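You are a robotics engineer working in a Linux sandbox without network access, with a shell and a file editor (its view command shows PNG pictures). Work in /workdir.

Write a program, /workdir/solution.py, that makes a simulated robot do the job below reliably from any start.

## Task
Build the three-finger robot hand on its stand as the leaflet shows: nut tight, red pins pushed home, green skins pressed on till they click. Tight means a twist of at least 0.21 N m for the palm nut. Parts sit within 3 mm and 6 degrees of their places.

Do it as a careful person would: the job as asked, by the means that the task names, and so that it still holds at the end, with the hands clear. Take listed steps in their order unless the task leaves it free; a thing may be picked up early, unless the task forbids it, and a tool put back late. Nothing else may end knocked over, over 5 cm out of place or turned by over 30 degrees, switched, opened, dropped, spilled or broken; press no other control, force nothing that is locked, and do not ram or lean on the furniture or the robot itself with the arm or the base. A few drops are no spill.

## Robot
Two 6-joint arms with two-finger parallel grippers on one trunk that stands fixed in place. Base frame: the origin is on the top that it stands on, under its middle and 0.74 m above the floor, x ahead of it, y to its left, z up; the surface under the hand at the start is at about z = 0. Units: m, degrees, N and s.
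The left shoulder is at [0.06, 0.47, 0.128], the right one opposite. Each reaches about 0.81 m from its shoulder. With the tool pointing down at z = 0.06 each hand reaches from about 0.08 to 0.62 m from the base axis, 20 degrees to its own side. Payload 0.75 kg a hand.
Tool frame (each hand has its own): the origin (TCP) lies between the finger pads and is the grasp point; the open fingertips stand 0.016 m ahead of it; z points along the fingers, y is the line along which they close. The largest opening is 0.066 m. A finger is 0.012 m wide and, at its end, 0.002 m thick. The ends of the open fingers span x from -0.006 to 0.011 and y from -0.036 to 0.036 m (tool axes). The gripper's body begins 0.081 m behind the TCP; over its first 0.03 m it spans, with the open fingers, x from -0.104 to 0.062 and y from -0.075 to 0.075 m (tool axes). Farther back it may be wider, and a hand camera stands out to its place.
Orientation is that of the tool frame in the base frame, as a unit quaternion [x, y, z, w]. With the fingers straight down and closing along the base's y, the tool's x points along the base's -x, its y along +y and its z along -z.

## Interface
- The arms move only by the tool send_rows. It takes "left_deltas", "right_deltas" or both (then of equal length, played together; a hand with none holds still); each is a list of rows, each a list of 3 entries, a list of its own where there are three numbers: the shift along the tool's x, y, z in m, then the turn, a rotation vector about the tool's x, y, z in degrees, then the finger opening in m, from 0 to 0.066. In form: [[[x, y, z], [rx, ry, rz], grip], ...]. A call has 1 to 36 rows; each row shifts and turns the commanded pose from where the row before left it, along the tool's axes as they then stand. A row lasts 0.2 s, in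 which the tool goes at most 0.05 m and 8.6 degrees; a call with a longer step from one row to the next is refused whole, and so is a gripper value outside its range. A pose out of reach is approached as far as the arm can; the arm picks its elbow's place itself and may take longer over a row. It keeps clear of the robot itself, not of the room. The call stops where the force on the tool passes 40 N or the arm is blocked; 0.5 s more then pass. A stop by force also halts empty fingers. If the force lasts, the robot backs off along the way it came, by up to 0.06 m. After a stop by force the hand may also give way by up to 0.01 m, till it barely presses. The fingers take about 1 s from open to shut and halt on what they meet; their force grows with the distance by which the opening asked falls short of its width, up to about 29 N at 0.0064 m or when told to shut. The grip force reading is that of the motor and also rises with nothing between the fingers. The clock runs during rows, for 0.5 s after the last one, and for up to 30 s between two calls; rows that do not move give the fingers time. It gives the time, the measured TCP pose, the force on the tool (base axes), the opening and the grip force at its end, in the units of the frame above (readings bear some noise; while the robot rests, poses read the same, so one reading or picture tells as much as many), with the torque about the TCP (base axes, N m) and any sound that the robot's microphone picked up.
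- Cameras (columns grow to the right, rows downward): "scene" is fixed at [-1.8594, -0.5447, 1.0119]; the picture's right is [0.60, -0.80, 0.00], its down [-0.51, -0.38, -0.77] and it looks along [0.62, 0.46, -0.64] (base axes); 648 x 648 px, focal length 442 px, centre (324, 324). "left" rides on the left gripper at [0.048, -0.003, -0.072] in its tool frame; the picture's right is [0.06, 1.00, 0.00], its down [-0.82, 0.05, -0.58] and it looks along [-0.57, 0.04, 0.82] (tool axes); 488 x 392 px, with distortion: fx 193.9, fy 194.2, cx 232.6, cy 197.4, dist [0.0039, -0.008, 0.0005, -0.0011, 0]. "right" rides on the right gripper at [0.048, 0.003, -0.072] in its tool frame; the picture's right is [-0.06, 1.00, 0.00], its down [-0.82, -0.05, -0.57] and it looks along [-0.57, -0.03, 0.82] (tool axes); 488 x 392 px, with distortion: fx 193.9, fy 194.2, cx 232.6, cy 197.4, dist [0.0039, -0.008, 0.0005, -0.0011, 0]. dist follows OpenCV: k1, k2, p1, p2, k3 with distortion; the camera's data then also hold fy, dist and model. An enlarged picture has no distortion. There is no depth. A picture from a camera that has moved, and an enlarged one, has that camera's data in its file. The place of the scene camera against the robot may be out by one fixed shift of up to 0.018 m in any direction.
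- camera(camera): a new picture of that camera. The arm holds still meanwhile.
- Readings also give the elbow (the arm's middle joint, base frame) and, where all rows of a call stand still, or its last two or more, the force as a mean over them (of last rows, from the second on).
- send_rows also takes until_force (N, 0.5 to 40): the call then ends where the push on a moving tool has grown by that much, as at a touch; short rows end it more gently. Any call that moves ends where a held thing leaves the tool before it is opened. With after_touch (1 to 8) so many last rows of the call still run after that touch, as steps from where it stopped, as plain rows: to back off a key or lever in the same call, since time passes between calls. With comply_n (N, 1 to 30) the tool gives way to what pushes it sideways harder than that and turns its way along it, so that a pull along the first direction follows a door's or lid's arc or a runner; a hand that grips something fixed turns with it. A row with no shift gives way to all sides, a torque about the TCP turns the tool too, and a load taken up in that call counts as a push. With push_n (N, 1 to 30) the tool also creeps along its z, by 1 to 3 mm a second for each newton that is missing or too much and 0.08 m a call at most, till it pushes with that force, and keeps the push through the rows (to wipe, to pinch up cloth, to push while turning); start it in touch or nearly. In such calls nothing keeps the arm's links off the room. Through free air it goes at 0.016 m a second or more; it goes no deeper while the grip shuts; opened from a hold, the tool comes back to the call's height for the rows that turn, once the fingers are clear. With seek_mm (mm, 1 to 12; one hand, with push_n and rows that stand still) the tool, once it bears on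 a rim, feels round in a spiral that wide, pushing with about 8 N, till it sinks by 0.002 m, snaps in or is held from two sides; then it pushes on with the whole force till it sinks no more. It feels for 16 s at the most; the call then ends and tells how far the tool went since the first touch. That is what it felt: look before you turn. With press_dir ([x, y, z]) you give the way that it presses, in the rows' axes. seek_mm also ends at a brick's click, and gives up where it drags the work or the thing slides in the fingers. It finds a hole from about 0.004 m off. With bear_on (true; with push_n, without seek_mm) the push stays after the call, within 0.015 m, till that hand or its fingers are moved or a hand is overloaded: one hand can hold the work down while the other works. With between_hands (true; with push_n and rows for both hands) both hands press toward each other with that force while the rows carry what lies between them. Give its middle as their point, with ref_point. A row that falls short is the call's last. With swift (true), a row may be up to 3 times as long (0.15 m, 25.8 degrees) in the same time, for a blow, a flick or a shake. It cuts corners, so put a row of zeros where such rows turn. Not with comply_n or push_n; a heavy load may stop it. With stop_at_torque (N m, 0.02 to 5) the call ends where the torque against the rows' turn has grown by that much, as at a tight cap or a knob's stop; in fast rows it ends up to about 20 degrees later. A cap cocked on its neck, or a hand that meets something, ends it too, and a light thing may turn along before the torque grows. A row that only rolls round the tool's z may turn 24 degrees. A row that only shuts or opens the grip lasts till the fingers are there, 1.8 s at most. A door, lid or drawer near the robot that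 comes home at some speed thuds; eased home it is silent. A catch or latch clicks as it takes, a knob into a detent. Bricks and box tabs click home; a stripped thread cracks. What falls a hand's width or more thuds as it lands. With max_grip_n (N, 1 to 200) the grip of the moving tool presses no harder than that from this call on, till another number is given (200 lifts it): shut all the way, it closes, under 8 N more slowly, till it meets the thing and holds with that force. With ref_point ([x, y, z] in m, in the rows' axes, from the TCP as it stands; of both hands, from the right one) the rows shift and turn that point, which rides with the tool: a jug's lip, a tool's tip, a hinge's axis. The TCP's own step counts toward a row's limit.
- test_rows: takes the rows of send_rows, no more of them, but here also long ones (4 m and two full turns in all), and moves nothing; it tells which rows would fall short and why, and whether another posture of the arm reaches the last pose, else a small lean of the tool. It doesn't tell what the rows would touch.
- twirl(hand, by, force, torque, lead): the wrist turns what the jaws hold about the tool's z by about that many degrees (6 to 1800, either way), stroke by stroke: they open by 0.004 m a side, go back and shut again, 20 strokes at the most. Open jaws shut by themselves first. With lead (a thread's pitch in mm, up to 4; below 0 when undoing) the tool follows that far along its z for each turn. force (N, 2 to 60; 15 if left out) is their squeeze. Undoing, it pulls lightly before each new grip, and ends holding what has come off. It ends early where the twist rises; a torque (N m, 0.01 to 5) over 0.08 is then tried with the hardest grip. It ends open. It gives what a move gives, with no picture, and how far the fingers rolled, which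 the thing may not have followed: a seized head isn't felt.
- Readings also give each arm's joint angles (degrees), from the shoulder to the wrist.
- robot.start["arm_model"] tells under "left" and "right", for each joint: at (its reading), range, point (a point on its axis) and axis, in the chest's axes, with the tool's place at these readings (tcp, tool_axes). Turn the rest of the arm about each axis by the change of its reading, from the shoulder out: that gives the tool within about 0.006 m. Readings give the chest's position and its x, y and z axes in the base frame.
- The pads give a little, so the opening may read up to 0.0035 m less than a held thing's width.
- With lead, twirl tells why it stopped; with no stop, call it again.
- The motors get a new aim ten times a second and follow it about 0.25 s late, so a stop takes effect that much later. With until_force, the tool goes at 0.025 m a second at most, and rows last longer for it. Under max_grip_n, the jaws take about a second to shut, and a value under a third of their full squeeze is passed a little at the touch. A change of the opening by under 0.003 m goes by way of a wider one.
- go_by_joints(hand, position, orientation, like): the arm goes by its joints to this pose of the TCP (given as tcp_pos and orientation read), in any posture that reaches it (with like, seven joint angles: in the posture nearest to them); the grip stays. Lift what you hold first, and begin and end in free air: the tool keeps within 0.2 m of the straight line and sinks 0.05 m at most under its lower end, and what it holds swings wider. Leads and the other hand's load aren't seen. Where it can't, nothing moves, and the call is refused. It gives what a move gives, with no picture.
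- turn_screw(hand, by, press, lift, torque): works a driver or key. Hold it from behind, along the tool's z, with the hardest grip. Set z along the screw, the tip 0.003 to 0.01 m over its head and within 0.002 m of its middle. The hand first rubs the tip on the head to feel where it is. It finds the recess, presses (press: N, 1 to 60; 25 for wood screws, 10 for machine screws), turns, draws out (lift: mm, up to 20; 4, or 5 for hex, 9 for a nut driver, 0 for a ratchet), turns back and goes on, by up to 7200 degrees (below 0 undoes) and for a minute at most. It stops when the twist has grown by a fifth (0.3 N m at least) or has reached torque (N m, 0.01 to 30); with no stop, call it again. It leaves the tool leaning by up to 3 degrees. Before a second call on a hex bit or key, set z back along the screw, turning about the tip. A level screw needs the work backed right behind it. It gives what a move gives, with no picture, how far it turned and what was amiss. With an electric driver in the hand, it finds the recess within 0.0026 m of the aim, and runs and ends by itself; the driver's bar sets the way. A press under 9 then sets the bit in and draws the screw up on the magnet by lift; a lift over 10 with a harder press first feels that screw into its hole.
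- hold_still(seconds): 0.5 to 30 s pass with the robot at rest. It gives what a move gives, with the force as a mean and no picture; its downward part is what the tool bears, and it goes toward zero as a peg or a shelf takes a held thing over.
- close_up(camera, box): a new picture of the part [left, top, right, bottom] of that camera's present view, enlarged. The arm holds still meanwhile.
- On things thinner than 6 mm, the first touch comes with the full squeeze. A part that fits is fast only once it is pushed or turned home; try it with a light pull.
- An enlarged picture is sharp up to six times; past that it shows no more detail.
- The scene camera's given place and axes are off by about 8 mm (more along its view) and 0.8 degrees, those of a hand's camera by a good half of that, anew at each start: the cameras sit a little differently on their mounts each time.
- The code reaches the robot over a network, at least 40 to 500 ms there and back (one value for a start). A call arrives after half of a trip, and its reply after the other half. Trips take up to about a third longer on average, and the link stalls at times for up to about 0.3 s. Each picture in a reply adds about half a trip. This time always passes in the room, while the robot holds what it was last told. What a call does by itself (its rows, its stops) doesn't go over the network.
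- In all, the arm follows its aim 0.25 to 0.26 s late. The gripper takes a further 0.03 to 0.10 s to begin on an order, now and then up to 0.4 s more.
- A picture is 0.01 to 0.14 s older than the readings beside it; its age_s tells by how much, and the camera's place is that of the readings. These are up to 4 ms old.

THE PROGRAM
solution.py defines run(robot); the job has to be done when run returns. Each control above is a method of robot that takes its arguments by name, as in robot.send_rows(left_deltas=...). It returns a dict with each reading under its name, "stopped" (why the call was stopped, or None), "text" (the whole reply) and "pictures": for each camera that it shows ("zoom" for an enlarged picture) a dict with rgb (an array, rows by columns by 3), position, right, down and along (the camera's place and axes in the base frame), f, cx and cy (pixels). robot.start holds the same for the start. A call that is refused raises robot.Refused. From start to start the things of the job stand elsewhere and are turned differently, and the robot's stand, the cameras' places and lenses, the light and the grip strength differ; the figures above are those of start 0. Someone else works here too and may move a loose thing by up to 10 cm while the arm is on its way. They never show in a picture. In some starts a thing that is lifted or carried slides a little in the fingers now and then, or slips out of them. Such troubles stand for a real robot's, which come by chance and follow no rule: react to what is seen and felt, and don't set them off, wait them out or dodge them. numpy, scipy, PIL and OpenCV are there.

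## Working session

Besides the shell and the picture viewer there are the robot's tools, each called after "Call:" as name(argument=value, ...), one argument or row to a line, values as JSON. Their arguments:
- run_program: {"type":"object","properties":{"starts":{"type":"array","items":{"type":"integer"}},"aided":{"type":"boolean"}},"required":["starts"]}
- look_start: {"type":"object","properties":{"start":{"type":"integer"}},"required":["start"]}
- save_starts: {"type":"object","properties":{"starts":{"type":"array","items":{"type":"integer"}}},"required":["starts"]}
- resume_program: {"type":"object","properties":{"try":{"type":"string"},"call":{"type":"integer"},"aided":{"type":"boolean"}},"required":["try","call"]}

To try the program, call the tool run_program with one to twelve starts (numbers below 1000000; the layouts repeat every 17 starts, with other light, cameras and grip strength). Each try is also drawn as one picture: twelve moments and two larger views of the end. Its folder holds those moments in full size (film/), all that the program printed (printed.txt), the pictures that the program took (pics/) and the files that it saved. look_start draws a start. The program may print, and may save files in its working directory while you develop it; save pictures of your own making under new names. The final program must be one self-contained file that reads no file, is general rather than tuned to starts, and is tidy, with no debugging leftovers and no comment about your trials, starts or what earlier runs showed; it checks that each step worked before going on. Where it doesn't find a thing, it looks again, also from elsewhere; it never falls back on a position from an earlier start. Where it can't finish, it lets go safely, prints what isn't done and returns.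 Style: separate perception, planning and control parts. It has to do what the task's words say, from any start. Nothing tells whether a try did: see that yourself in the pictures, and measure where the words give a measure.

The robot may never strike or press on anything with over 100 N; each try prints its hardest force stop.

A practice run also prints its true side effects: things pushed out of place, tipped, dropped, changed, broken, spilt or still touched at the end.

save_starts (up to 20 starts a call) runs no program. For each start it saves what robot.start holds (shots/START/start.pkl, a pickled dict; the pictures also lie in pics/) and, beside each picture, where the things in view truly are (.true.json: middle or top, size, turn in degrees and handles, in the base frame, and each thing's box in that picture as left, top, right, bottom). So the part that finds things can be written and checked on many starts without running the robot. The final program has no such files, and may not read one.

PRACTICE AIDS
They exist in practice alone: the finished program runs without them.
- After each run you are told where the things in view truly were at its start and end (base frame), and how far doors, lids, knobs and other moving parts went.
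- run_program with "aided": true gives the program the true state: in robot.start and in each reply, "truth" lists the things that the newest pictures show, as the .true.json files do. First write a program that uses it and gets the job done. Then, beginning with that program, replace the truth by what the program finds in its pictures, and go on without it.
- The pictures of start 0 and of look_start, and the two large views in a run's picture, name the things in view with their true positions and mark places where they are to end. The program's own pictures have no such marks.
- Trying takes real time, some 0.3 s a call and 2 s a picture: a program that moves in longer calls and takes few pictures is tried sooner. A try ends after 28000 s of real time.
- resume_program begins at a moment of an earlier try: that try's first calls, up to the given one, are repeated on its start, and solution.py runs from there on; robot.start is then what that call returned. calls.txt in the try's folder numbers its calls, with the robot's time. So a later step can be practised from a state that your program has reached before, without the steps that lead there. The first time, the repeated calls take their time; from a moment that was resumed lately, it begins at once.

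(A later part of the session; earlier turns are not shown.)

```bash
cd /workdir && cat src/f_job.py
```

```text
# ======================================================================================
# Control: what one hand does with the parts
# ======================================================================================

TIGHT = 0.21        # N m
PITCH = 1.0         # of the stud's thread
WRIST_DRAG = 0.06   # N m of the twist that is read go into the wrist's own friction
SEEN = 0.58         # the share of a part's edges that has to be found
SEEN_WHOLE = 0.5    # the same for a kit or the stand, whose parts have some play
SPOTTED = 0.66      # the same for a part that may be anywhere


def assembly(base, placed):
    shape = Shape().add(base)
    for other, pose in placed:
        shape.add(other, pose)
    return shape


def is_seated(kind, offset):
    middle = (0, 0, kind.top / 2)
    return np.linalg.norm(carry(offset, middle) - middle) < 2.3 and lean(offset) < 4.5


class Hand:
    """One arm with its camera, the kit in front of it and its own idea of where things are."""

    def __init__(self, robot, side, board, parts, everything):
        self.arm = Arm(robot, side)
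        self.eye = Eye(robot, self.arm)
        self.board, self.parts, self.everything = board, parts, everything
        self.sense = 1 if side == "left" else -1
        self.kit = self.stand = None
        self.part = self.held = None

    def kit_shape(self, without=None):
        return assembly(self.board, [(p.kind.shape, p.rest) for p in self.parts if p.state == "loose" and p is not without])

    def stand_shape(self, without=None):
        """The stand with its parts; one that has not been checked yet only hides what lies behind it."""
        return assembly(STAND, [(p.kind.shape if p.state == "built" else p.kind.shape.bulk(), p.seat)
                                for p in self.everything if p.state in ("placed", "built") and p is not without])

    def built(self, without=None):
        return Shape().add(self.stand_shape(without), self.stand)

    def scenery(self, without=None):
        return self.built(without).add(self.kit_shape(without), self.kit)

    def skyline(self):
        """The height of what stands on the bench."""
        return max([84.0] + [p.seat[2, 3] + p.kind.top + p.kind.plunge * (p.state == "placed")
                             for p in self.everything if p.state in ("placed", "built")])

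    def blockers(self):
        found = [self.eye.fingers()]
        if self.part:
            found.append((self.part.kind.shape, inverse(self.eye.mount) @ self.held))
        return found

    def travel(self, tool):
        below = TIPS + 5
        if self.part:
            below = max(below, carry(self.held, self.part.kind.shape.surface())[:, 2].max() + 5)
        self.arm.travel(tool, self.skyline() + below + 12)

    def retire(self):
        """Takes the hand out of the way, to its own side."""
        self.travel(shift(220, 330 * self.sense, 260) @ pointing_down(-40 * self.sense))

    # ---- looking ----

    def register(self, fit, anew):
        calibration = self.arm.calibration
        if anew or not calibration.learn(self.arm.joints, self.eye.mount, fit):
            calibration.adopt(self.eye.pose @ fit.pose)
            if not calibration.learn(self.arm.joints, self.eye.mount, fit):
                return None
        return calibration.landmark()

    def survey(self, shape, middle, turns):
        """Searches the bench round a place for a landmark, from one viewpoint after another."""
        for aside, reach in ((45, 100), (0, 130), (80, 130), (20, 180)):
            self.travel(viewpoint(self.arm, np.array([*middle, 30]), 230 + reach, aside * self.sense))
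            fit = self.eye.search(shape, [shift(*middle) @ spin(z=turn) for turn in turns], reach, self.blockers())
            pose = self.register(fit, True) if fit.score > SEEN_WHOLE and fit.count > 200 else None
            if pose is not None:
                return pose
        raise Trouble("a kit or the stand is not to be seen")

    def follow(self, shape, pose, anew, reach=12.0):
        """Looks at a landmark from where the hand is; gives its pose, or None if it is not there."""
        fit = self.eye.sight(shape, inverse(self.eye.pose) @ pose, (8, 8, 5, 2, 2, 4), self.blockers(), reach)
        return self.register(fit, anew) if fit.score > SEEN_WHOLE and fit.count > 60 else None

    def find_kit(self):
        """Finds the kit and, by looking at it from several sides, how the joints' readings are out."""
        shape = self.kit_shape()
        around = shift(120, 240 * self.sense) @ spin(z=-90) if self.kit is None else self.kit
        self.kit = self.survey(shape, around[:2, 3], heading(around) + np.arange(-30, 31, 6))
        for distance, aside in ((240, -10), (220, 110)):
            self.travel(viewpoint(self.arm, carry(self.kit, (0, 20, 20)), distance, aside * self.sense))
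            seen = self.follow(shape, self.kit, False, reach=20)
            self.kit = self.kit if seen is None else seen

    def find_stand(self, around):
        self.stand = self.survey(self.stand_shape(), around[:2, 3], heading(around) + np.arange(-56, 57, 8))

    def see_stand(self, anew, reach=12.0):
        """Looks at the stand from where the hand is, then from a little higher, or else searches for it."""
        seen = self.follow(self.stand_shape(), self.stand, anew, reach)
        if seen is None:
            self.arm.move(raised(self.arm.pose, 12))
            seen = self.follow(self.stand_shape(), self.stand, True, 15)
        if seen is None:
            if self.part and self.part.kind is COVER:
                self.put_back(self.part)
            self.find_stand(self.stand)
            raise Trouble("the stand had to be found anew")
        self.stand = seen

    def play_of(self, parts):
        """How far these built parts stand off their seats, as one level shift and turn in the stand's frame."""
        back, square = inverse(self.eye.pose), slab((-10, 10), (-10, 10), [0])
        here, there = [], []
        for other in parts:
            seat, top = back @ self.stand @ other.seat, shift(z=other.kind.top)
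            blockers = self.blockers() + [(self.built(without=other), back)]
            fit = self.eye.sight(other.kind.shape, seat, (0.7, 0.7, 0.05, 0.7, 0.7, 1.5), blockers, 2, seat @ top)
            offset = inverse(seat) @ fit.pose if fit.score > 0.4 and fit.count > 25 else np.eye(4)
            here.append(carry(other.seat @ top, square))
            there.append(carry(other.seat @ offset @ top, square))
        return level_match(np.concatenate(here), np.concatenate(there)) if parts else np.eye(4)

    def look_at_held(self):
        """Measures how the part sits in the fingers, in which it may have slid or swung; tells whether it was seen."""
        back, shape, fingers = inverse(self.eye.mount), self.part.kind.shape, [self.eye.fingers()]
        pads, pose = back @ shift(PAD, 0, TIPS - 4), back @ self.held
        fit = self.eye.sight(shape, pose, (0.8, 0.5, 0.8, 1, 1.5, 1), fingers, 5, pads)
        change = np.abs(offset_of(inverse(pads) @ fit.pose @ inverse(pose) @ pads))
        if fit.score < 0.75 or (change > (1.5, 1.5, 1.5, 3, 3, 3)).any():
            swung = [pads @ spin(y=angle) @ inverse(pads) @ pose for angle in (-30, -20, -10, 10, 20, 30)]
            loose = self.eye.sight(shape, pose, (5, 0.5, 5, 1.5, 15, 1.5), fingers, 12, pads, swung)
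            fit = loose if loose.score > fit.score else fit
        if fit.score > SEEN:
            self.held = self.eye.mount @ fit.pose
        return fit.score > SEEN

    def look_for(self, part):
        """Searches for a part that was moved or dropped: where it was last, then on and round the stand and the kit."""
        arm, kind = self.arm, part.kind
        self.find_kit()
        arm.grip(OPEN)
        last, stand = (self.kit @ part.rest)[:2, 3], self.stand[:2, 3]
        places = [(last, 5, 115), (self.kit[:2, 3], 5, 150), (stand + (20, 90 * self.sense), 0, 160)]
        if np.linalg.norm(last - stand) < 100:
            places.insert(0, (stand, 53, 65))
            if self.inspect(part) is not None:
                part.state = "placed"
                return
        for middle, height, reach in places:
            for aside in (0, 70, -50):
                self.travel(viewpoint(arm, np.array([*middle, height]), 170 + reach, (aside + 10 * len(part.tried)) * self.sense))
                poses = [shift(*middle, height) @ pose for pose in restings(kind)]
                fit = self.eye.spot(kind.shape, poses, reach, [self.eye.fingers(), (self.scenery(), inverse(self.eye.pose))])
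                if fit.score > SPOTTED:
                    part.state, part.rest = "loose", inverse(self.kit) @ self.eye.pose @ fit.pose
                    return
        raise Trouble("it is nowhere to be seen")

    # ---- fetching ----

    def take_hold(self, part, resting, leeway):
        """Grips a part that is expected in this pose; tells whether it was there."""
        arm, kind, scenery = self.arm, part.kind, self.scenery(without=part)
        things = scenery.surface()[::3]
        if has_toppled(kind, resting):
            onward = partial(best_setting_down, arm, kind, self.kit @ part.slot, things)
        else:
            onward = partial(best_seating, arm, kind, self.stand @ part.seat, self.built(without=part), self.skyline())
        grasp, width = choose_grasp(arm, part, resting, things, onward)
        part.tried.append(grasp)
        arm.opening = width + SPARE
        self.travel(raised(resting @ grasp, 45))
        back = inverse(self.eye.pose)
        fit = self.eye.sight(kind.shape, back @ resting, leeway, [self.eye.fingers(), (scenery, back)], 10,
                             back @ kind.shape.middle(resting))
        if fit.score < SEEN:
            return False
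        resting = self.eye.pose @ fit.pose
        way = Approach(resting @ grasp, (PAD, 0, TIPS))
        arm.move(way.at(14), way.at(0), speed=40)
        arm.settle(way, 0, 1.0)
        self.held = inverse(arm.pose) @ resting
        self.held[1, 3] = inverse(grasp)[1, 3]
        arm.grip(0)
        if not width - 4 < arm.gap < width + 2:
            arm.grip(width + SPARE)
            raise Trouble("the fingers did not close on it")
        self.part, part.state = part, "ill held" if has_toppled(kind, resting) else "held"
        return True

    def fetch(self, part):
        arm = self.arm
        if not self.take_hold(part, self.kit @ part.rest, IN_SLOT if part.rest is part.slot else (LEVEL, ASKEW)):
            part.state = "lost"
            raise Trouble("it is not in its place")
        arm.move(raised(arm.pose, 30), speed=30, free=False)
        arm.move(raised(arm.pose, 25))

    def check_hold(self):
        """Notes it if the part has slipped out of the fingers."""
        arm, part = self.arm, self.part
        arm.grip(0)
        if arm.gap < 0.4 * part.kind.width:
            part.state, part.rest = "lost", inverse(self.kit) @ arm.pose @ self.held
            part.tool, self.part = inverse(self.stand) @ arm.pose, None

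    def put_back(self, part):
        """Sets the held part down in its slot, from where it can be taken anew."""
        arm, kind = self.arm, part.kind
        slot = best_setting_down(arm, kind, self.kit @ part.slot, self.scenery().surface()[::3], self.held)[1]
        turn = inverse(self.kit) @ slot
        self.travel(raised(slot @ inverse(self.held), 45))
        self.look_at_held()
        seen = self.follow(self.kit_shape(), self.kit, True)
        self.kit = self.kit if seen is None else seen
        way = Approach(self.kit @ turn @ inverse(self.held), carry(self.held, (0, 0, kind.foot)))
        if kind in (LINK, CORE):
            way = arm.peck(way, kind.plunge, range(16))
            if way is None:
                raise Trouble("it does not go back into its socket")
        arm.settle(way, min(arm.left_of(way), 6), 0.7, free=False)
        arm.lower(way, -1)
        self.let_go(part, "loose")
        part.rest = part.slot
        self.withdraw()

    def set_down(self, part):
        """Lowers the held part till something bears it, and lets go."""
        way = Approach(raised(self.arm.pose, -self.arm.pose[2, 3]), (PAD, 0, TIPS))
        self.arm.lower(way, TIPS)
        self.let_go(part, "lost")
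        self.withdraw()

    # ---- fitting ----

    def way_to(self, seat):
        return Approach(seat @ inverse(self.held), carry(self.held, (0, 0, self.part.kind.foot)), seat[:3, 2])

    def bring(self, part):
        """Carries the held part over its seat; gives the pose that it is to take, in the stand's frame."""
        kind = part.kind
        cost, seat = best_seating(self.arm, kind, self.stand @ part.seat, self.built(), self.skyline(), self.held)
        if cost >= 100:
            part.state = "ill held"
            raise Trouble("its seat is out of reach with this grasp")
        turn = inverse(self.stand) @ seat
        self.travel(hovering(kind, seat, self.skyline()) @ inverse(self.held))
        self.see_stand(True)
        return turn

    def aim(self, part, turn):
        """Gives the way on to the seat, by what the camera sees of the held part and of what it goes onto."""
        if not self.look_at_held():
            raise Trouble("it is not to be seen in the fingers")
        self.see_stand(False, reach=5)
        return self.way_to(self.stand @ self.play_of(part.onto) @ turn)

    def start_in(self, part, turn):
        """Starts the held part into or onto its seat, taking aim anew after a few misses; gives the way on."""
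        arm, kind, way = self.arm, part.kind, self.way_to(self.stand @ turn)
        for look in range(4):
            arm.settle(way, kind.plunge + kind.standoff, 2.0)
            way = self.aim(part, turn)
            entered = arm.peck(way, kind.plunge, (0, 2 * look + 1, 2 * look + 2))
            if entered:
                return entered
        raise Trouble("it does not go in")

    def press(self, part, way):
        """Presses the held part on, harder and harder, till it is there."""
        arm, kind = self.arm, part.kind
        short = PIN_SHORT * (kind is PIN)
        gap = arm.lower(way, short)
        for force in {PIN: (1, 2.5, 4), SKIN: (5, 9, 13, 17, 22, 28)}.get(kind, (5, 10, 14)):
            gap = arm.press(way, max(gap - 5, short - 1), force)
            part.fast = kind is SKIN and "snap" in " ".join(arm.heard)
            if part.fast or (gap < short + 1.2 and kind is not SKIN):
                return
        if kind is SKIN:
            raise Trouble("it does not click")
        if gap > short + 2.5:
            raise Trouble("it sticks short of its seat")

    def fit(self, part):
        arm, kind = self.arm, part.kind
        self.look_at_held()
        way = self.start_in(part, self.bring(part))
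        arm.heard.clear()
        try:
            if kind is not NUT:
                self.press(part, way)
        except Trouble:
            arm.move(arm.pose, way.at(kind.plunge + 9), speed=20, free=False)
            raise
        gap = arm.left_of(way)
        if kind is KNUCKLE:     # the cover goes on only if the knuckles stand in the middle of their pockets
            arm.move(way.at(gap + 1.2), free=False)
            arm.settle(way, gap + 1.2, 0.2, free=False)
        if kind is NUT:
            self.screw_down(part, gap)
        else:
            self.let_go(part, "placed")
        if kind is PIN:
            self.push_pin(part, gap, 3.5)
        self.withdraw()

    def let_go(self, part, state):
        arm = self.arm
        arm.relax()
        arm.grip(max(arm.gap, part.kind.width - 3) + part.kind.release)
        part.state, part.tool, self.part = state, inverse(self.stand) @ arm.pose, None

    def withdraw(self):
        arm = self.arm
        arm.move(arm.pose @ shift(z=-30), raised(arm.pose @ shift(z=-30), 15), speed=40)

    def push_pin(self, part, gap, firm):
        """Pushes a pin that sticks out by this much home with the shut fingertips, with this force at least."""
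        arm, seat, tool = self.arm, self.stand @ part.seat, self.stand @ part.tool
        edge = np.array([PAD - 5 * np.sign(tool[:3, 0] @ seat[:3, 2]), 0, TIPS - 3])
        tool[:3, 3] += carry(seat, (0, 0, PIN.top)) - carry(tool, edge)
        way = Approach(tool, edge, seat[:3, 2])
        if arm.pose[2, 3] > tool[2, 3] + 15:
            self.travel(raised(way.at(gap + 6), 40))
        arm.move(way.at(gap + 6), speed=30)
        arm.grip(0.5)
        arm.settle(way, gap + 5, 1.0)
        for force in (2, 3.5, 5, 7, 9):
            gap = arm.press(way, max(gap - 8, -1), force)
            if force >= firm and gap < 1.8:
                break
        arm.move(way.at(10), speed=30, free=False)
        arm.opening, part.fast = 30, True

    # ---- checking ----

    def inspect(self, part):
        """How a part lies against its seat, or None if it is not there. A fault has to show from two places."""
        kind, faults = part.kind, []
        leeway = (0.4, 0.4, 5, 1, 1, 0.01) if kind is PIN else (1, 1, 5, 2, 2, 2 if kind.turns else 0.01)
        for aside in (None, 0, 60, -60):
            if aside is not None:
                self.travel(viewpoint(self.arm, (self.stand @ part.seat)[:3, 3], 200, aside))
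            self.see_stand(True)
            back = inverse(self.eye.pose)
            seat = back @ self.stand @ part.seat
            proud = [seat @ shift(z=kind.plunge * share) for share in (0.3, 0.6)]
            blockers = [self.eye.fingers(), (self.built(without=part), back)]
            fit = self.eye.sight(kind.shape, seat, leeway, blockers, 6, None, proud, -2.2)
            if fit.score > SEEN and fit.count > 20:
                offset = inverse(seat) @ fit.pose
                if is_seated(kind, offset) or faults:
                    return offset
                faults.append(offset)
        return faults[0] if faults else None

    def finish(self, part):
        """Checks a part that was let go of on its seat, and does what is still wanting."""
        kind, offset = part.kind, self.inspect(part)
        if offset is None:
            part.state, part.rest = "lost", inverse(self.kit) @ self.stand @ part.seat
            raise Trouble("it is not on its seat")
        if kind is SKIN and part.fast or is_seated(kind, offset) and (part.fast or kind not in (NUT, PIN, SKIN)):
            part.state = "built"
            return
        if kind is PIN:
            self.push_pin(part, offset[2, 3], 5)
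        elif self.take_hold(part, self.stand @ part.seat @ offset, (LEVEL, ASKEW)):
            if kind is NUT:
                self.screw_down(part, offset[2, 3])
            else:
                self.arm.move(raised(self.arm.pose, kind.plunge + 10), speed=20, free=False)
                raise Trouble("it was not seated")
        self.withdraw()
        raise Trouble("it was not home")

    # ---- the nut ----

    def regrip_nut(self, seat, height):
        """Turns the open hand back and grips the nut again; gives its height over its seat."""
        arm = self.arm
        arm.roll(stroke_ends(arm)[0], 24, rest=3)
        fit = self.eye.sight(NUT.shape, inverse(self.eye.pose) @ raised(seat, height), (1.5, 1.5, 1, 0.3, 0.3, 0.01),
                             [self.eye.fingers()], 4)
        if fit.score < SEEN:
            raise Trouble("it is not on the stud")
        nut, tool = self.eye.pose @ fit.pose, arm.pose
        tool[:3, 3] = carry(nut, (0, 0, NUT.tips + 1 + TIPS))
        arm.settle(Approach(tool, (0, 0, TIPS)), 0, 0.6)
        arm.grip(0)
        return (inverse(seat) @ nut)[2, 3]

    def tighten(self):
        """Turns on in small steps till the twist is there or the fingers creep off; gives the greatest twist."""
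        arm, twists, start = self.arm, [0.0, 0.0], self.arm.pose[:2, 3]
        for _ in range(min(14, stroke_ends(arm)[1] // 2)):
            arm.roll(2.5, 1.25, rest=3)
            twists.append(-arm.twist - WRIST_DRAG)
            if np.mean(twists[-3:]) > 1.35 * TIGHT or np.linalg.norm(arm.pose[:2, 3] - start) > 1.2:
                break
        return np.convolve(twists + [0.0], np.ones(3) / 3, "valid").max()

    def screw_down(self, part, height):
        """Runs the held nut down the stud, stroke by stroke, tightens it and lets go."""
        arm, seat, margin = self.arm, self.stand @ part.seat, 0.25
        for _ in range(20):
            arm.move(raised(arm.pose, -1.5 if height > 4.5 else 0), free=False)
            before = arm.joints[5]
            ran = arm.roll(max(stroke_ends(arm)[1], 5), 12 if height > 1.5 else 4, stop_at_torque=0.15)
            height -= abs(arm.joints[5] - before) / 360 * PITCH
            if arm.gap < NUT.width - 6:
                raise Trouble("the fingers slid off it")
            if not ran and height < 1.5:
                part.fast, margin = self.tighten() > (1 + margin) * TIGHT, 0.7 * margin
            self.let_go(part, "placed")
            if part.fast:
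                return
            height = self.regrip_nut(seat, height)
        arm.grip(arm.gap + 9)
        raise Trouble("it does not get tight")


# ======================================================================================
# The job
# ======================================================================================

def install(hand, part):
    """Takes one part from the kit to its seat, going back a step wherever one does not work."""
    steps = {"lost": hand.look_for, "loose": hand.fetch, "ill held": hand.put_back, "held": hand.fit, "placed": hand.finish}
    troubles = 0
    while part.state != "built":
        try:
            steps[part.state](part)
        except Trouble as trouble:
            print(f"{part.kind.name}: {trouble}")
            troubles += 1
            if hand.part:
                hand.check_hold()
            if part.state == "held" and troubles % 3 == 0:
                part.state = "ill held"
            if troubles > 12:
                raise


def leave(hand):
    """Sets down whatever the hand holds and takes it out of the way."""
    for step in (hand.put_back, hand.set_down, None):
        try:
            if step is None:
                hand.retire()
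            elif hand.part:
                step(hand.part)
        except Trouble as trouble:
            print(f"{hand.arm.side} hand: {trouble}")


def run(robot):
    palm, digits = leaflet()
    parts, stand = palm + digits, shift(175, -35)
    for side, board, share in (("left", make_knuckle_kit(), palm), ("right", make_finger_kit(), digits)):
        hand = Hand(robot, side, board, share, parts)
        try:
            hand.find_kit()
            hand.find_stand(stand)
            for part in share:
                install(hand, part)
            stand = hand.stand
        except Trouble as trouble:
            print(f"Giving up ({trouble}). Not done:", ", ".join(p.kind.name for p in parts if p.state != "built"))
            return
        finally:
            leave(hand)
    print("The hand is built.")
```

```bash
cd /workdir && cat src/c_vision.py src/d_eye.py
```

```text
# ======================================================================================
# Perception: pictures and fitting shapes to them
# ======================================================================================

class Picture:
    """One undistorted picture of a hand camera."""

    def __init__(self, data):
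        rgb = np.ascontiguousarray(data["rgb"])
        self.f = float(data["f"])
        self.centre = np.array([data["cx"], data["cy"]], float) - 0.5
        if data.get("dist") is not None:
            lens = np.array([[self.f, 0, self.centre[0]], [0, data.get("fy", self.f), self.centre[1]], [0, 0, 1]])
            ideal = np.array([[self.f, 0, self.centre[0]], [0, self.f, self.centre[1]], [0, 0, 1]])
            maps = cv2.initUndistortRectifyMap(lens, np.array(data["dist"], float), None, ideal, rgb.shape[1::-1], cv2.CV_32F)
            rgb = cv2.remap(rgb, *maps, cv2.INTER_CUBIC, borderMode=cv2.BORDER_REPLICATE)
        self.rgb = rgb
        self.size = np.array(rgb.shape[1::-1])
        self.tones = cv2.GaussianBlur(np.sqrt(rgb.astype(np.float32) + 12) * 16, (0, 0), 0.7)
        self.grain = max(float(np.median(np.linalg.norm(np.diff(self.tones, axis=1), axis=2))), 0.25)

    def project(self, points):
        return self.centre + self.f * points[..., :2] / np.maximum(points[..., 2:], 1.0)

    def rays(self, pixels):
        pixels = (np.asarray(pixels, float) - self.centre) / self.f
        return np.concatenate([pixels, np.ones_like(pixels[..., :1])], axis=-1)

    def holds(self, pixels, margin=3):
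        return ((pixels > margin) & (pixels < self.size - 1 - margin)).all(axis=-1)

    def sample(self, image, pixels):
        pixels = np.asarray(pixels, np.float32)
        return cv2.remap(image, pixels[..., 0], pixels[..., 1], cv2.INTER_LINEAR, borderMode=cv2.BORDER_REPLICATE)

    def contrast(self, pixels, normals, reach):
        """How strong an edge lies across each normal, in grains, at whole pixels up to the reach."""
        steps = np.arange(-reach - 1, reach + 2)
        line = pixels[:, None] + normals[:, None] * steps[None, :, None]
        along = (normals[:, ::-1] * (1, -1))[:, None]
        tones = sum(self.sample(self.tones, line + along * side) for side in (-1.5, 0, 1.5)) / 3
        return np.linalg.norm(tones[:, 2:] - tones[:, :-2], axis=2) / (2 * self.grain)

    def crossings(self, pixels, normals, reach):
        """The edges along each normal: their distances and how far each can be trusted."""
        strength = self.contrast(pixels, normals, reach + 1)
        before, here, after = strength[:, :-2], strength[:, 1:-1], strength[:, 2:]
        peak = (here >= before) & (here > after)
        distance = np.arange(-reach, reach + 1) + 0.5 * (before - after) / np.minimum(before - 2 * here + after, -1e-6)
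        trust = np.clip((here - 1.0) / 2.5, 0, 1) * np.sqrt(here / np.maximum(here.max(1, keepdims=True), 1e-6))
        return distance, np.where(peak, trust, 0)


def visible_edges(shape, pose, blockers=()):
    """Edge points and tangents of the posed shape that the camera sees, in the shape's frame."""
    points, tangents = shape.edges(inverse(pose)[:3, 3])
    seen = carry(pose, points)
    keep = (seen[:, 2] > 15) & (np.abs(seen[:, :2]) < 1.4 * seen[:, 2:]).all(1)
    for other, other_pose in blockers:
        back = inverse(other_pose)
        keep[keep] = ~other.hides(carry(back, seen[keep]), back[:3, 3], grown=0.4)
    return points[keep], tangents[keep]


def edges_in(picture, pose, points, tangents):
    """Those edge points that lie in the picture, with their pixels and normals there."""
    seen = carry(pose, points)
    pixels = picture.project(seen)
    along = picture.project(seen + 0.1 * tangents @ pose[:3, :3].T) - pixels
    keep = picture.holds(pixels) & (np.linalg.norm(along, axis=1) > 0.012 * picture.f / seen[:, 2])
    return points[keep], pixels[keep], unit(along[keep])[:, ::-1] * (1, -1)


class Fit:
    """A shape's pose in the camera's frame, with the share of its edges that the pictures bear out."""

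    def __init__(self, pose, score=0.0, count=0, doubt=None):
        self.pose, self.score, self.count, self.doubt = pose, score, count, doubt


def fit_shape(shape, guess, picture, leeway, reaches, about=None, blockers=(), start=None):
    """Moves a shape onto the edges in a picture, seeking them within each reach in turn.

    leeway: how far the guess may be out, along and about the axes of the frame `about`.
    """
    about = guess if about is None else about
    local = inverse(about) @ guess
    state = np.zeros(6) if start is None else offset_of(inverse(about) @ start @ inverse(local))
    stiffness = np.diag(1 / np.square(np.asarray(leeway, float)))
    pose = about @ frame(state[:3], state[3:]) @ local
    for reach in reaches:
        points, pixels, normals = edges_in(picture, pose, *visible_edges(shape, pose, blockers))
        if len(points) < 12:
            return Fit(pose)
        distance, trust = picture.crossings(pixels, normals, reach)
        for width in np.linspace(0.6, 0.35, 4) * reach:
            seen = carry(pose, points)
            errors = distance - ((picture.project(seen) - pixels) * normals).sum(1)[:, None]
            weights = trust * np.exp(-0.5 * np.square(errors / width))
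            best = (np.arange(len(points)), weights.argmax(1))
            error, weight = errors[best], weights[best] / (2.0 * width) ** 2
            slope = np.c_[normals, -(normals * seen[:, :2]).sum(1) / seen[:, 2]] * picture.f / seen[:, 2:]
            slope, arm = slope @ about[:3, :3], carry(inverse(about), seen) - state[:3]
            jacobian = np.c_[slope, np.radians(np.cross(arm, slope))]
            system = stiffness + jacobian.T @ (jacobian * weight[:, None])
            state = state + np.linalg.solve(system, jacobian.T @ (weight * error) - stiffness @ state)
            pose = about @ frame(state[:3], state[3:]) @ local
    agreed = np.minimum(2 * trust[best], 1) * (np.abs(error) < 1.0)
    return Fit(pose, agreed.mean(), len(agreed), np.linalg.inv(system))


def fits_from(starts, shape, guess, picture, leeways, about, blockers):
    """Fits from each start under each leeway; a later, looser leeway has to fit clearly better to score as much."""
    for rank, leeway in enumerate(np.atleast_2d(leeways)):
        reaches = [reach for reach in (24, 16, 9, 6, 4, 2, 2) if reach <= max(4 * leeway[3:5].max(), 9)]
        for start in starts:
            fit = fit_shape(shape, guess, picture, leeway, reaches, about, blockers, start)
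            fit.score -= 0.04 * rank
            yield fit


def slide_onto(shape, guess, picture, reach, blockers=(), tries=3):
    """Poses at which the shape, slid across the picture by up to reach pixels, lies best on its edges."""
    points, pixels, normals = edges_in(picture, guess, *visible_edges(shape, guess, blockers))
    if len(points) < 12:
        return [guess]
    every = max(1, len(points) // 400)
    pixels, normals = pixels[::every], normals[::every]
    span = int(reach * 1.42) + 2
    strength = np.clip((picture.contrast(pixels, normals, span) - 1.0) / 4, 0, 1).astype(np.float32)
    strength = cv2.GaussianBlur(strength, (7, 1), 1.5)
    grid = np.stack(np.meshgrid(*[np.arange(-reach, reach + 1)] * 2), axis=-1)
    index = np.rint(grid.reshape(-1, 2) @ normals.T).astype(int) + span
    votes = strength[np.arange(len(pixels)), index].mean(1).reshape(grid.shape[:2]).astype(np.float32)
    peaks = np.argwhere(votes >= cv2.dilate(votes, np.ones((7, 7))))
    peaks = sorted(peaks, key=lambda peak: -votes[tuple(peak)])[:tries]
    depth = carry(guess, points)[:, 2].mean()
    return [shift(*(grid[tuple(peak)] * depth / picture.f)) @ guess for peak in peaks
            if votes[tuple(peak)] > 0.7 * votes[tuple(peaks[0])]]


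def edge_maps(picture, slack):
    """For eight directions, how near each pixel lies to an edge that runs across that direction."""
    dx, dy = (cv2.Sobel(picture.tones, cv2.CV_32F, *order, scale=0.125) for order in ((1, 0), (0, 1)))
    xx, xy, yy = (dx * dx).sum(2), (dx * dy).sum(2), (dy * dy).sum(2)
    direction = 0.5 * np.arctan2(2 * xy, xx - yy)
    strength = np.clip((np.sqrt(xx + yy) / picture.grain - 1.0) / 4, 0, 1)
    disc = cv2.getStructuringElement(cv2.MORPH_ELLIPSE, (2 * slack - 1, 2 * slack - 1))
    maps = []
    for angle in np.arange(8) * np.pi / 8:
        aligned = strength * np.clip((np.cos(2 * (direction - angle)) - 0.6) / 0.25, 0, 1)
        near = cv2.GaussianBlur(cv2.dilate(aligned.astype(np.float32), disc), (0, 0), 0.6 * slack)
        maps.append(np.pad(near - 0.7 * cv2.blur(near, (12 * slack + 1,) * 2), 1))
    return np.array(maps)


def unexplained(picture, camera, height, blockers):
    """The pixels where the blockers neither show an edge nor hide what stands this high over the bench."""
    free = np.ones(picture.size[::-1], np.uint8)
    pixels = np.stack(np.meshgrid(*[np.arange(2, n, 4) for n in picture.size]), axis=-1)
    rays = picture.rays(pixels).reshape(-1, 3)
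    level = rays * ((camera[2, 3] - height) / np.maximum(-rays @ camera[2, :3], 0.1))[:, None]
    for other, pose in blockers:
        hidden = other.hides(carry(inverse(pose), level), inverse(pose)[:3, 3], grown=1.0)
        free &= cv2.resize(hidden.reshape(pixels.shape[:2]).astype(np.uint8), tuple(picture.size)) == 0
        seen = carry(pose, visible_edges(other, pose)[0])
        for pixel, depth in zip(picture.project(seen), seen[:, 2]):
            cv2.circle(free, tuple(np.rint(pixel).astype(int).tolist()), int(2 + 1.5 * picture.f / depth), 0, -1)
    return free


def scan_for(shape, poses, camera, picture, reach, blockers=(), slack=3, tries=5):
    """The best places for a shape that rests in one of these poses, slid over the bench by up to reach."""
    back, found = inverse(camera), []
    free = unexplained(picture, camera, carry(poses[0], shape.surface())[:, 2].min() + 12, blockers)
    maps = edge_maps(picture, slack) * np.pad(free, 1)
    step = slack * carry(back, poses[0][:3, 3])[2] / picture.f
    line = np.arange(-int(reach / step), int(reach / step) + 1) * step
    slides = np.stack(np.meshgrid(line, line, [0.0]), axis=-1).reshape(-1, 3)
    for pose in poses:
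        points, tangents = shape.edges(inverse(back @ pose)[:3, 3])
        every = max(1, len(points) // (250 if len(poses) < 20 else 70))
        seen, tangents = carry(back @ pose, points[::every]), tangents[::every] @ (back @ pose)[:3, :3].T
        along = picture.project(seen + 0.1 * tangents) - picture.project(seen)
        sector = np.rint(np.arctan2(-along[:, 0], along[:, 1]) * 8 / np.pi).astype(int) % 8
        moved = seen.astype(np.float32) + (slides @ back[:3, :3].T).astype(np.float32)[:, None]
        pixels = np.clip(picture.project(moved) + 1.5, 0, picture.size + 1).astype(int)
        votes = maps[sector, pixels[..., 1], pixels[..., 0]].mean(1).reshape(len(line), -1)
        peaks = np.flatnonzero(votes >= cv2.dilate(votes, np.ones((5, 5))))
        found += [(votes.flat[peak], shift(*slides[peak]) @ pose) for peak in peaks[np.argsort(-votes.flat[peaks])[:tries]]]
    found.sort(key=lambda entry: -entry[0])
    return [pose for _, pose in found[:tries]]


def find_mount(picture, gap, nominal):
    """Where the camera truly sits on the hand, from the outlines of the dark fingers in its picture."""
    outlines, tool = make_finger_outlines(gap), inverse(nominal)
    points, pixels, normals = edges_in(picture, tool, *visible_edges(outlines, tool))
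    inside = np.c_[np.full(len(points), 1.0), np.sign(points[:, 1]) * (gap / 2 + 6), np.zeros(len(points))]
    normals *= np.sign(((pixels - picture.project(carry(tool, inside))) * normals).sum(1, keepdims=True))
    shifts = np.stack(np.meshgrid(*[np.arange(-n, n + 0.1, 1.0) for n in (9, 9, 18)]), axis=-1).reshape(-1, 3)
    pixels = picture.project(carry(tool, points)[None] + shifts[:, None])
    light = np.log(cv2.GaussianBlur(picture.rgb.astype(np.float32).mean(2), (0, 0), 1.0) + 10)
    step = picture.sample(light, pixels + 2 * normals) - picture.sample(light, pixels - 2 * normals)
    guess = shift(*shifts[np.clip(step, -0.3, 1.0).mean(1).argmax()]) @ tool
    found = fit_shape(outlines, guess, picture, (3, 3, 3, 0.3, 0.3, 0.3), (3, 2, 2))
    return inverse(found.pose), found.score


# ======================================================================================
# Perception: where the hand truly is, and where things are against it
# ======================================================================================

IN_SLOT = (6, 6, 0.7, 0.3, 0.3, 3)     # the leeway of a part in its place in the kit,
LEVEL = (6, 6, 4, 0.4, 0.4, 8)          # of one that rests on some level face,
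ASKEW = (6, 6, 5, 6, 6, 8)              # and of one that leans on something


class Calibration:
    """A Kalman filter over the joints' offsets, the fingers' place on the wrist and one landmark's pose."""

    LANDMARK = slice(12, 18)

    def __init__(self, linkage):
        self.linkage = linkage
        self.state = np.zeros(18)
        self.doubt = np.diag(np.square([0.5, 0.7, 1.0, 2.5, 2.5, 2.5, 1.5, 1.5, 1.5, 0.6, 0.6, 0.6] + [1.0] * 6))
        self.anchor, self.joints = np.eye(4), None

    def tool(self, joints, state=None):
        state = self.state if state is None else state
        return self.linkage.pose(joints + state[:6]) @ frame(state[6:9], state[9:12])

    def joints_for(self, goal, near=None):
        goal = goal @ inverse(frame(self.state[6:9], self.state[9:12]))
        joints = self.linkage.posture(goal) if near is None else self.linkage.solve(goal, near + self.state[:6])
        return None if joints is None else joints - self.state[:6]

    def landmark(self, state=None):
        state = self.state if state is None else state
        return self.anchor @ frame(state[12:15], state[15:18])

    def adopt(self, pose):
        """Begins with a new landmark, of which it is known only that it rests level on the bench."""
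        self.anchor, self.joints = shift(*pose[:2, 3]) @ spin(z=heading(pose)), None
        self.state[self.LANDMARK] = self.doubt[self.LANDMARK] = self.doubt[:, self.LANDMARK] = 0
        self.doubt[self.LANDMARK, self.LANDMARK] = np.diag(np.square([50, 50, 1.2, 0.2, 0.2, 20]))

    def learn(self, joints, mount, fit):
        """Takes in a sighting of the landmark, unless it shows that the landmark has been moved."""
        def misfit(state):
            return offset_of(inverse(self.landmark(state)) @ self.tool(joints, state) @ mount @ fit.pose)

        if self.joints is not None:
            travel = np.linalg.norm(joints - self.joints)
            drift = np.array([0.1, 0.1, 0.1, 0.02, 0.02, 0.04]) * np.sqrt(0.5 + travel / 4)
            self.doubt[self.LANDMARK, self.LANDMARK] += np.diag(np.square(drift))
        self.joints, prior = joints, self.state.copy()
        noise = fit.doubt + np.diag(np.square([0.12, 0.12, 0.15, 0.06, 0.06, 0.06]))
        for _ in range(3):
            error = misfit(self.state)
            slope = np.array([misfit(self.state + 1e-3 * axis) - error for axis in np.eye(18)]).T / 1e-3
            error, weights = error + slope @ (prior - self.state), np.linalg.inv(slope @ self.doubt @ slope.T + noise)
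            gain = self.doubt @ slope.T @ weights
            self.state = prior - gain @ error
        self.surprise = error @ weights @ error
        if self.surprise > 150:
            self.state = prior
            return False
        self.doubt -= gain @ slope @ self.doubt
        self.doubt = (self.doubt + self.doubt.T) / 2
        return True


class Eye:
    """The camera of one hand."""

    def __init__(self, robot, arm):
        self.robot, self.arm = robot, arm
        data = robot.start["pictures"][arm.side]
        nominal = np.eye(4)
        nominal[:3, :3] = Rotation.from_matrix(np.array([data["right"], data["down"], data["along"]]).T).as_matrix()
        nominal[:3, 3] = np.array(data["position"]) * 1000
        self.lens = Picture(data)
        self.mount, self.mount_score = find_mount(self.lens, arm.gap, inverse(arm.pose) @ nominal)

    @property
    def pose(self):
        return self.arm.pose @ self.mount

    def fingers(self):
        return make_fingers(round(self.arm.gap, 1)), inverse(self.mount)

    def take(self, points, margin=6.0, detail=12.0):
        """An enlarged picture round these points of the camera's frame."""
        size = self.lens.size
        pixels = np.clip(self.lens.project(points), 0, size)
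        scale = self.lens.f / np.median(points[:, 2])
        low, high = pixels.min(0) - margin * scale, pixels.max(0) + margin * scale
        span = size * np.clip(max(*((high - low) / size), scale / detail), 1 / 6, 1)
        corner = np.clip((low + high - span) / 2, 0, size - span)
        box = [int(round(value)) for value in (*corner, *(corner + span))]
        return Picture(self.robot.close_up(camera=self.arm.side, box=box)["pictures"]["zoom"])

    def overview(self, shape, pose, reach):
        """A picture of all the places to which a shape may have slid from this pose."""
        corners = np.array([(x, y, 0) for x in (-reach, reach) for y in (-reach, reach)])
        points = (carry(pose, shape.surface())[::20, None] + corners).reshape(-1, 3)
        return self.take(carry(inverse(self.pose), points))

    def search(self, shape, poses, reach, blockers=()):
        """Finds a landmark anywhere within reach of the first pose; blockers are in the camera's frame."""
        picture, back = self.overview(shape, poses[0], reach), inverse(self.pose)
        fits = [fit_shape(shape, back @ pose, picture, (20, 20, 10, 3, 3, 6), (10, 7, 5, 3, 2), blockers=blockers)
                for pose in scan_for(shape, poses, self.pose, picture, reach, blockers)]
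        return max(fits, key=lambda fit: fit.score * np.sqrt(fit.count))

    def spot(self, shape, poses, reach, blockers):
        """Finds a loose part in one of these poses, anywhere within reach, by a close look at the likeliest places."""
        camera, best = self.pose, Fit(poses[0])
        back, centre = inverse(camera), shape.middle(poses[0])[:2, 3]
        found = scan_for(shape, poses, camera, self.overview(shape, poses[0], reach), reach, blockers, 2, 200)
        middles = np.array([shape.middle(pose)[:2, 3] for pose in found])
        left = np.ones(len(found), bool)
        for _ in range(4):
            first = left.argmax()
            left &= np.linalg.norm(middles - middles[first], axis=1) > 16
            picture = self.take(carry(back @ found[first], shape.surface()), 18, min(shape.detail, 6))
            nearby = [shift(*middles[first] - centre) @ pose for pose in poses]
            for pose in scan_for(shape, nearby, camera, picture, 18, blockers, 4, 12):
                fits = fits_from([None], shape, back @ pose, picture, (LEVEL, ASKEW), back @ shape.middle(pose), blockers)
                best = max([best] + [fit for fit in fits if fit.count > 20], key=lambda fit: fit.score)
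            if best.score > 0.78 or not left.any():
                break
        return best

    def sight(self, shape, pose, leeway, blockers=(), reach=12.0, about=None, guesses=(), lowest=-np.inf):
        """Fits a shape that is expected at this pose in the camera's frame or at other guesses, give or take reach.

        lowest: how far along its own z it can at the least be from that pose.
        """
        points = carry(pose, visible_edges(shape, pose, blockers)[0])
        points = points[self.lens.holds(self.lens.project(points))]
        if len(points) < 12:
            return Fit(pose)
        picture = self.take(points, max(reach / 2, 3), shape.detail)
        pixels = int(reach * picture.f / np.median(points[:, 2]))
        starts = [start for guess in (pose, *guesses) for start in slide_onto(shape, guess, picture, pixels, blockers)]
        fits = [fit for fit in fits_from(starts, shape, pose, picture, leeway, about, blockers)
                if (inverse(pose) @ fit.pose)[2, 3] > lowest]
        return max(fits, key=lambda fit: fit.score, default=Fit(pose))
```

```bash
cd /workdir && cat src/e_control.py
```

```text
# ======================================================================================
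# Control: one arm with its soft, sticky joints
# ======================================================================================

OPEN = 66.0
STIFFNESS = np.array([43, 265, 227, 78, 37, 10.4])      # of the joints, in N m a radian


class Trouble(Exception):
    """A step did not work."""


class Linkage:
    """The kinematics of one arm, in the terms of its own readings."""

    def __init__(self, start, side):
        model = start["arm_model"][side]
        self.used = [i for i, axis in enumerate(model["axis"]) if np.linalg.norm(axis) > 0.5]
        chest = np.eye(4)
        chest[:3, :3], chest[:3, 3] = np.array(start["chest axes"]).T, np.array(start["chest position"]) * 1000
        self.home = np.array(model["at"])[self.used]
        self.limits = np.array(model["range"])[self.used]
        self.points = carry(chest, np.array(model["point"])[self.used] * 1000)
        self.axes = unit(np.array(model["axis"])[self.used] @ chest[:3, :3].T)
        self.tool = chest @ frame(np.array(model["tcp"]) * 1000,
                                  Rotation.from_matrix(np.array(model["tool_axes"]).T).as_rotvec(degrees=True))
        self.handedness = np.sign(self.axes[5] @ self.tool[:3, 2])

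    def _chain(self, joints):
        pose, points, axes = np.eye(4), [], []
        for point, axis, angle in zip(self.points, self.axes, joints - self.home):
            points.append(carry(pose, point))
            axes.append(pose[:3, :3] @ axis)
            step = frame(turn=axis * angle)
            step[:3, 3] = point - step[:3, :3] @ point
            pose = pose @ step
        return pose @ self.tool, np.array(points), np.array(axes)

    def pose(self, joints):
        return self._chain(joints)[0]

    def jacobian(self, joints):
        pose, points, axes = self._chain(joints)
        return np.vstack([np.radians(np.cross(axes, pose[:3, 3] - points)).T, axes.T])

    def solve(self, goal, near):
        """The joint angles for a pose, found from a posture near it."""
        joints = np.array(near, float)
        for _ in range(60):
            pose, points, axes = self._chain(joints)
            error = np.r_[goal[:3, 3] - pose[:3, 3], turn_of(goal @ inverse(pose))]
            if np.abs(error).max() < 1e-4:
                return joints
            jacobian = np.vstack([np.radians(np.cross(axes, pose[:3, 3] - points)).T, axes.T])
            step = np.linalg.solve(jacobian.T @ jacobian + 1e-4 * np.eye(6), jacobian.T @ error)
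            joints += step * min(1.0, 20 / np.abs(step).max())
        return None

    def posture(self, goal):
        """The elbow-up joint angles for a pose that points roughly down, or None."""
        sense = self.axes[0, 2]
        azimuth = np.degrees(np.arctan2(*(goal[:2, 3] - self.points[0, :2])[::-1]))
        joints = np.array([sense * azimuth, 0, 100, 0, 80, 0.0])
        upright = self.pose(joints)
        joints[5] = self.handedness * heading(inverse(upright) @ goal)
        joints = self.solve(goal, joints)
        return None if joints is None else wrap(joints)

    def stretch(self, joints):
        """The distance from shoulder to wrist, as a share of the longest."""
        shoulder, elbow, _, wrist = self._chain(joints)[1][1:5]
        return np.linalg.norm(wrist - shoulder) / (np.linalg.norm(elbow - shoulder) + np.linalg.norm(wrist - elbow))

    def drawn_in(self, pose):
        """The pose itself, or else leaning outward as far as it takes for the wrist to be within reach."""
        shoulder, elbow, _, wrist = self.points[1:5]
        longest = np.linalg.norm(elbow - shoulder) + np.linalg.norm(wrist - elbow)
        wrist, pose = carry(inverse(self.tool), wrist), pose.copy()
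        step = frame(turn=0.25 * unit(np.cross(pose[:3, 3] - shoulder, (0, 0, 1))))[:3, :3]
        for _ in range(160):
            if np.linalg.norm(carry(pose, wrist) - shoulder) < 0.986 * longest:
                break
            pose[:3, :3] = step @ pose[:3, :3]
        return pose

    def reach(self, joints):
        """How far out from the shoulder the wrist is."""
        points = self._chain(joints)[1]
        return np.linalg.norm((points[4] - points[1])[:2])

    def room(self, joints):
        """How far the posture stays from the nearest end stop."""
        if joints is None:
            return -180.0
        return np.minimum(joints - self.limits[:, 0], self.limits[:, 1] - joints).min()


class Friction:
    """How far each joint's command has to lead it before it breaks loose; learnt from where moves end."""

    def __init__(self, linkage):
        self.linkage = linkage
        self.scale = np.ones(6)
        self.doubt = np.tile(np.diag([0.2 ** 2, 0.2 ** 2]), (6, 1, 1))      # of each joint's command and scale

    def sag(self, joints):
        """The lead that makes up for the arm's weight."""
        return np.array([0, (105 - self.linkage.reach(joints)) / 290, -0.37, 0, 0, 0])

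    def band(self, joints):
        return self.scale * (0.15, 0.3 + self.linkage.reach(joints) / 555, 0.42, 0.1, 0.2, 0.18)

    def lose_track(self):
        self.doubt[:, 0, 1] = self.doubt[:, 1, 0] = 0
        self.doubt[:, 0, 0] = 0.3 ** 2

    def learn(self, joints, travel, way, lead):
        """After a free move that pulled joints this way with this lead: how far the command is out."""
        usual, error = self.band(joints) / self.scale, np.zeros(6)
        scatter = np.square(np.linalg.pinv(self.linkage.jacobian(joints))) @ np.square([0.55] * 3 + [0.1] * 3)
        self.doubt += np.diag([0.02 + 0.002 * travel, 0.005 + 0.0003 * travel]) ** 2
        for j in np.flatnonzero(way):
            slope = np.array([1.0, way[j] * usual[j]])
            gain = self.doubt[j] @ slope / (slope @ self.doubt[j] @ slope + scatter[j] + 0.06 ** 2)
            error[j], growth = gain * (lead[j] - way[j] * usual[j] * self.scale[j])
            self.scale[j] = np.clip(self.scale[j] + growth, 0.5, 2.0)
            self.doubt[j] -= np.outer(gain, slope @ self.doubt[j])
        return error


class Arm:
    """Moves one hand. Its poses are true ones: the readings mended by the calibration."""

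    def __init__(self, robot, side):
        self.robot, self.side = robot, side
        self.linkage = Linkage(robot.start, side)
        self.calibration = Calibration(self.linkage)
        self.friction = Friction(self.linkage)
        self.heard = []
        self.read(robot.start)
        self.command = self.joints + 0.75 * self.friction.sag(self.joints)
        self.opening = min(self.gap, OPEN)

    def read(self, reply):
        self.reply = reply
        pose = np.eye(4)
        pose[:3, :3] = Rotation.from_quat(reply[self.side + "_orientation"]).as_matrix()
        pose[:3, 3] = np.array(reply[self.side + "_tcp_pos"]) * 1000
        rough = np.array(reply[self.side + "_joint angles"])[self.linkage.used]
        exact = self.linkage.solve(pose, rough)
        self.joints = rough if exact is None else exact
        self.gap = reply[self.side + "_finger_gap"] * 1000
        self.force = np.array(reply[self.side + "_force"])
        self.heard += [reply["heard"]] if reply.get("heard") else []
        self.twist = np.array(reply[self.side + "_torque"]) @ pose[:3, 2]
        return reply

    @property
    def pose(self):
        return self.calibration.tool(self.joints)

    def send(self, commands, **options):
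        """Plays commanded postures, a row each, from the command that stands."""
        poses = [self.linkage.pose(joints) for joints in [self.command] + list(commands)]
        steps = []
        for one, other in zip(poses, poses[1:]):
            step = offset_of(inverse(one) @ other)
            count = int(max(np.linalg.norm(step[:3]) / 45, np.linalg.norm(step[3:]) / 8)) + 1
            stops = [frame(share * step[:3], share * step[3:]) for share in np.linspace(0, 1, count + 1)]
            steps += [offset_of(inverse(last) @ stop).round(5) for last, stop in zip(stops, stops[1:])]
        return self.send_steps(steps, commands[-1], **options)

    def send_steps(self, steps, command, **options):
        """Plays steps of the tool that lead to this commanded posture; tells whether all of them ran."""
        rows = [[(step[:3] / 1000).tolist(), step[3:].tolist(), self.opening / 1000] for step in steps]
        for first in range(0, len(rows), 36):
            try:
                reply = self.read(self.robot.send_rows(**{self.side + "_deltas": rows[first:first + 36]}, **options))
            except self.robot.Refused as refusal:
                raise Trouble(f"a move was refused: {refusal}")
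            if reply["stopped"]:
                self.start_afresh()
                return False
        self.command = command
        return True

    def start_afresh(self):
        """After a stop the robot takes the pose that it has as its command."""
        self.command = self.joints.copy()
        self.friction.lose_track()

    def relax(self):
        """Takes off whatever force the command still puts on the hand."""
        slack = self.joints + self.friction.sag(self.joints)
        if (np.abs(self.command - slack) > self.friction.band(self.joints) + 0.2).any():
            self.send([slack] * 3)

    def grip(self, opening):
        self.opening = float(np.clip(opening, 0, OPEN))
        self.send([self.command])

    def play(self, path, free=True, ease=True, load=np.zeros(6)):
        """Follows postures with the command leading by the friction; with ease it ends with the joints slack."""
        friction, before = self.friction, self.joints
        last, way, commands = before, np.zeros(6), []
        for row, joints in enumerate(path, 1):
            moving = np.abs(joints - last) > 0.06
            way, last = np.where(moving, np.sign(joints - last), way), np.where(moving, joints, last)
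            commands.append(joints + friction.sag(joints) + way * friction.band(joints) + load * row / len(path))
        pace = np.abs(path[-1] - ([before] * 3 + list(path))[-4]).max()
        slack = [path[-1] + friction.sag(path[-1])] * ease
        if not self.send(commands + commands[-1:] * int(np.clip(2 + pace / 1.5, 2, 7)) + slack):
            raise Trouble(f"a move was stopped: {self.reply['stopped']}")
        if free:
            if np.abs(path[-1] - self.joints).max() > 4:
                self.start_afresh()
                raise Trouble("a move fell short")
            moved = self.joints - before
            slid = (np.abs(moved) > 0.3) | (way * (path[-1] - self.joints) > 0.3)
            lead = commands[-1] - self.joints - friction.sag(self.joints)
            self.command = self.command - friction.learn(self.joints, np.abs(moved).max(), way * slid, lead)

    def posture_for(self, pose, near):
        joints = self.calibration.joints_for(self.linkage.drawn_in(pose), near)
        if self.linkage.room(joints) < 1:
            raise Trouble("a pose is out of the arm's reach")
        return joints

    def path_through(self, poses, speed):
        """Postures, a row each, along straight lines through these poses."""
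        path, pose = [self.joints], self.pose
        for goal in poses:
            step = offset_of(inverse(pose) @ goal)
            count = int(max(np.linalg.norm(step[:3]) / (0.2 * speed), np.linalg.norm(step[3:]) / 6)) + 1
            for share in np.arange(1, count + 1) / count:
                path.append(self.posture_for(pose @ frame(share * step[:3], share * step[3:]), path[-1]))
            pose = goal
        return path[1:]

    def move(self, *poses, speed=80.0, **options):
        self.play(self.path_through(poses, speed), **options)

    def travel(self, goal, height):
        """Goes to a distant pose, at this height at least and round the mast."""
        end, path = self.posture_for(goal, None), []
        for position, share in route(self.pose, goal, height, np.abs(end - self.joints)[3:].max()):
            joints = self.joints + share * (end - self.joints)
            pose = self.calibration.tool(joints)
            pose[:3, 3] = position
            path.append(self.posture_for(pose, joints))
        self.play(path)

    def roll(self, angle, pace, rest=2, **options):
        """Turns the last joint alone, clockwise as the tool points, by this many degrees a row."""
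        count, command = max(1, int(np.ceil(abs(angle) / pace))), self.command.copy()
        command[5] += angle * self.linkage.handedness
        return self.send_steps(np.outer([angle / count] * count + [0.0] * rest, np.eye(6)[5]), command, **options)

    # ---- along an approach; a gap is what is left of it ----

    def left_of(self, way):
        return way.miss(self.pose)[0]

    def settle(self, way, gap, within, **options):
        """Nudges the hand till it is at this gap and that near the way, asking less each time."""
        for slack in np.linspace(1, 3, 11):
            along, beside = way.miss(self.pose)
            if beside < within * slack and abs(along - gap) < 1.2 * slack:
                break
            self.move(way.at(gap), speed=40, **options)

    def lower(self, way, goal):
        """Goes on in short steps, and so with a light force, as long as the hand follows; gives the gap."""
        aimed = gap = self.left_of(way)
        while aimed > goal and gap < aimed + 2.3:
            aimed = max(gap - 7, goal)
            self.move(way.at(aimed), speed=12, free=False, ease=False)
            gap = self.left_of(way)
        return gap

    def peck(self, way, rim, steps):
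        """Starts what is held into a hole whose rim is at this gap; on the rim it lifts and tries a little aside.

        Gives the way on which it went in, or None.
        """
        for step in steps:
            beside = way.aside(step)
            self.settle(beside, rim + 3, 0.7)
            if self.lower(beside, max(rim - 10, 0)) < 0.8 * rim - 1:
                return beside
            self.move(Approach(self.pose, way.point, way.axis).at(rim + 3 - self.left_of(way)), speed=30, free=False)
        return None

    def press(self, way, goal, force):
        """Goes on towards this gap and presses with a force, which stays on; gives the gap."""
        jacobian = self.linkage.jacobian(self.joints)
        levers = np.degrees(jacobian[:3].T) + np.cross(jacobian[3:].T, self.pose[:3, :3] @ way.point)
        load = np.degrees(levers @ way.axis * -force / 1000 / STIFFNESS)
        path = self.path_through([way.at(goal)], 15)
        self.play(path + path[-1:] * (4 - len(path)), free=False, ease=False, load=load)
        return self.left_of(way)
```

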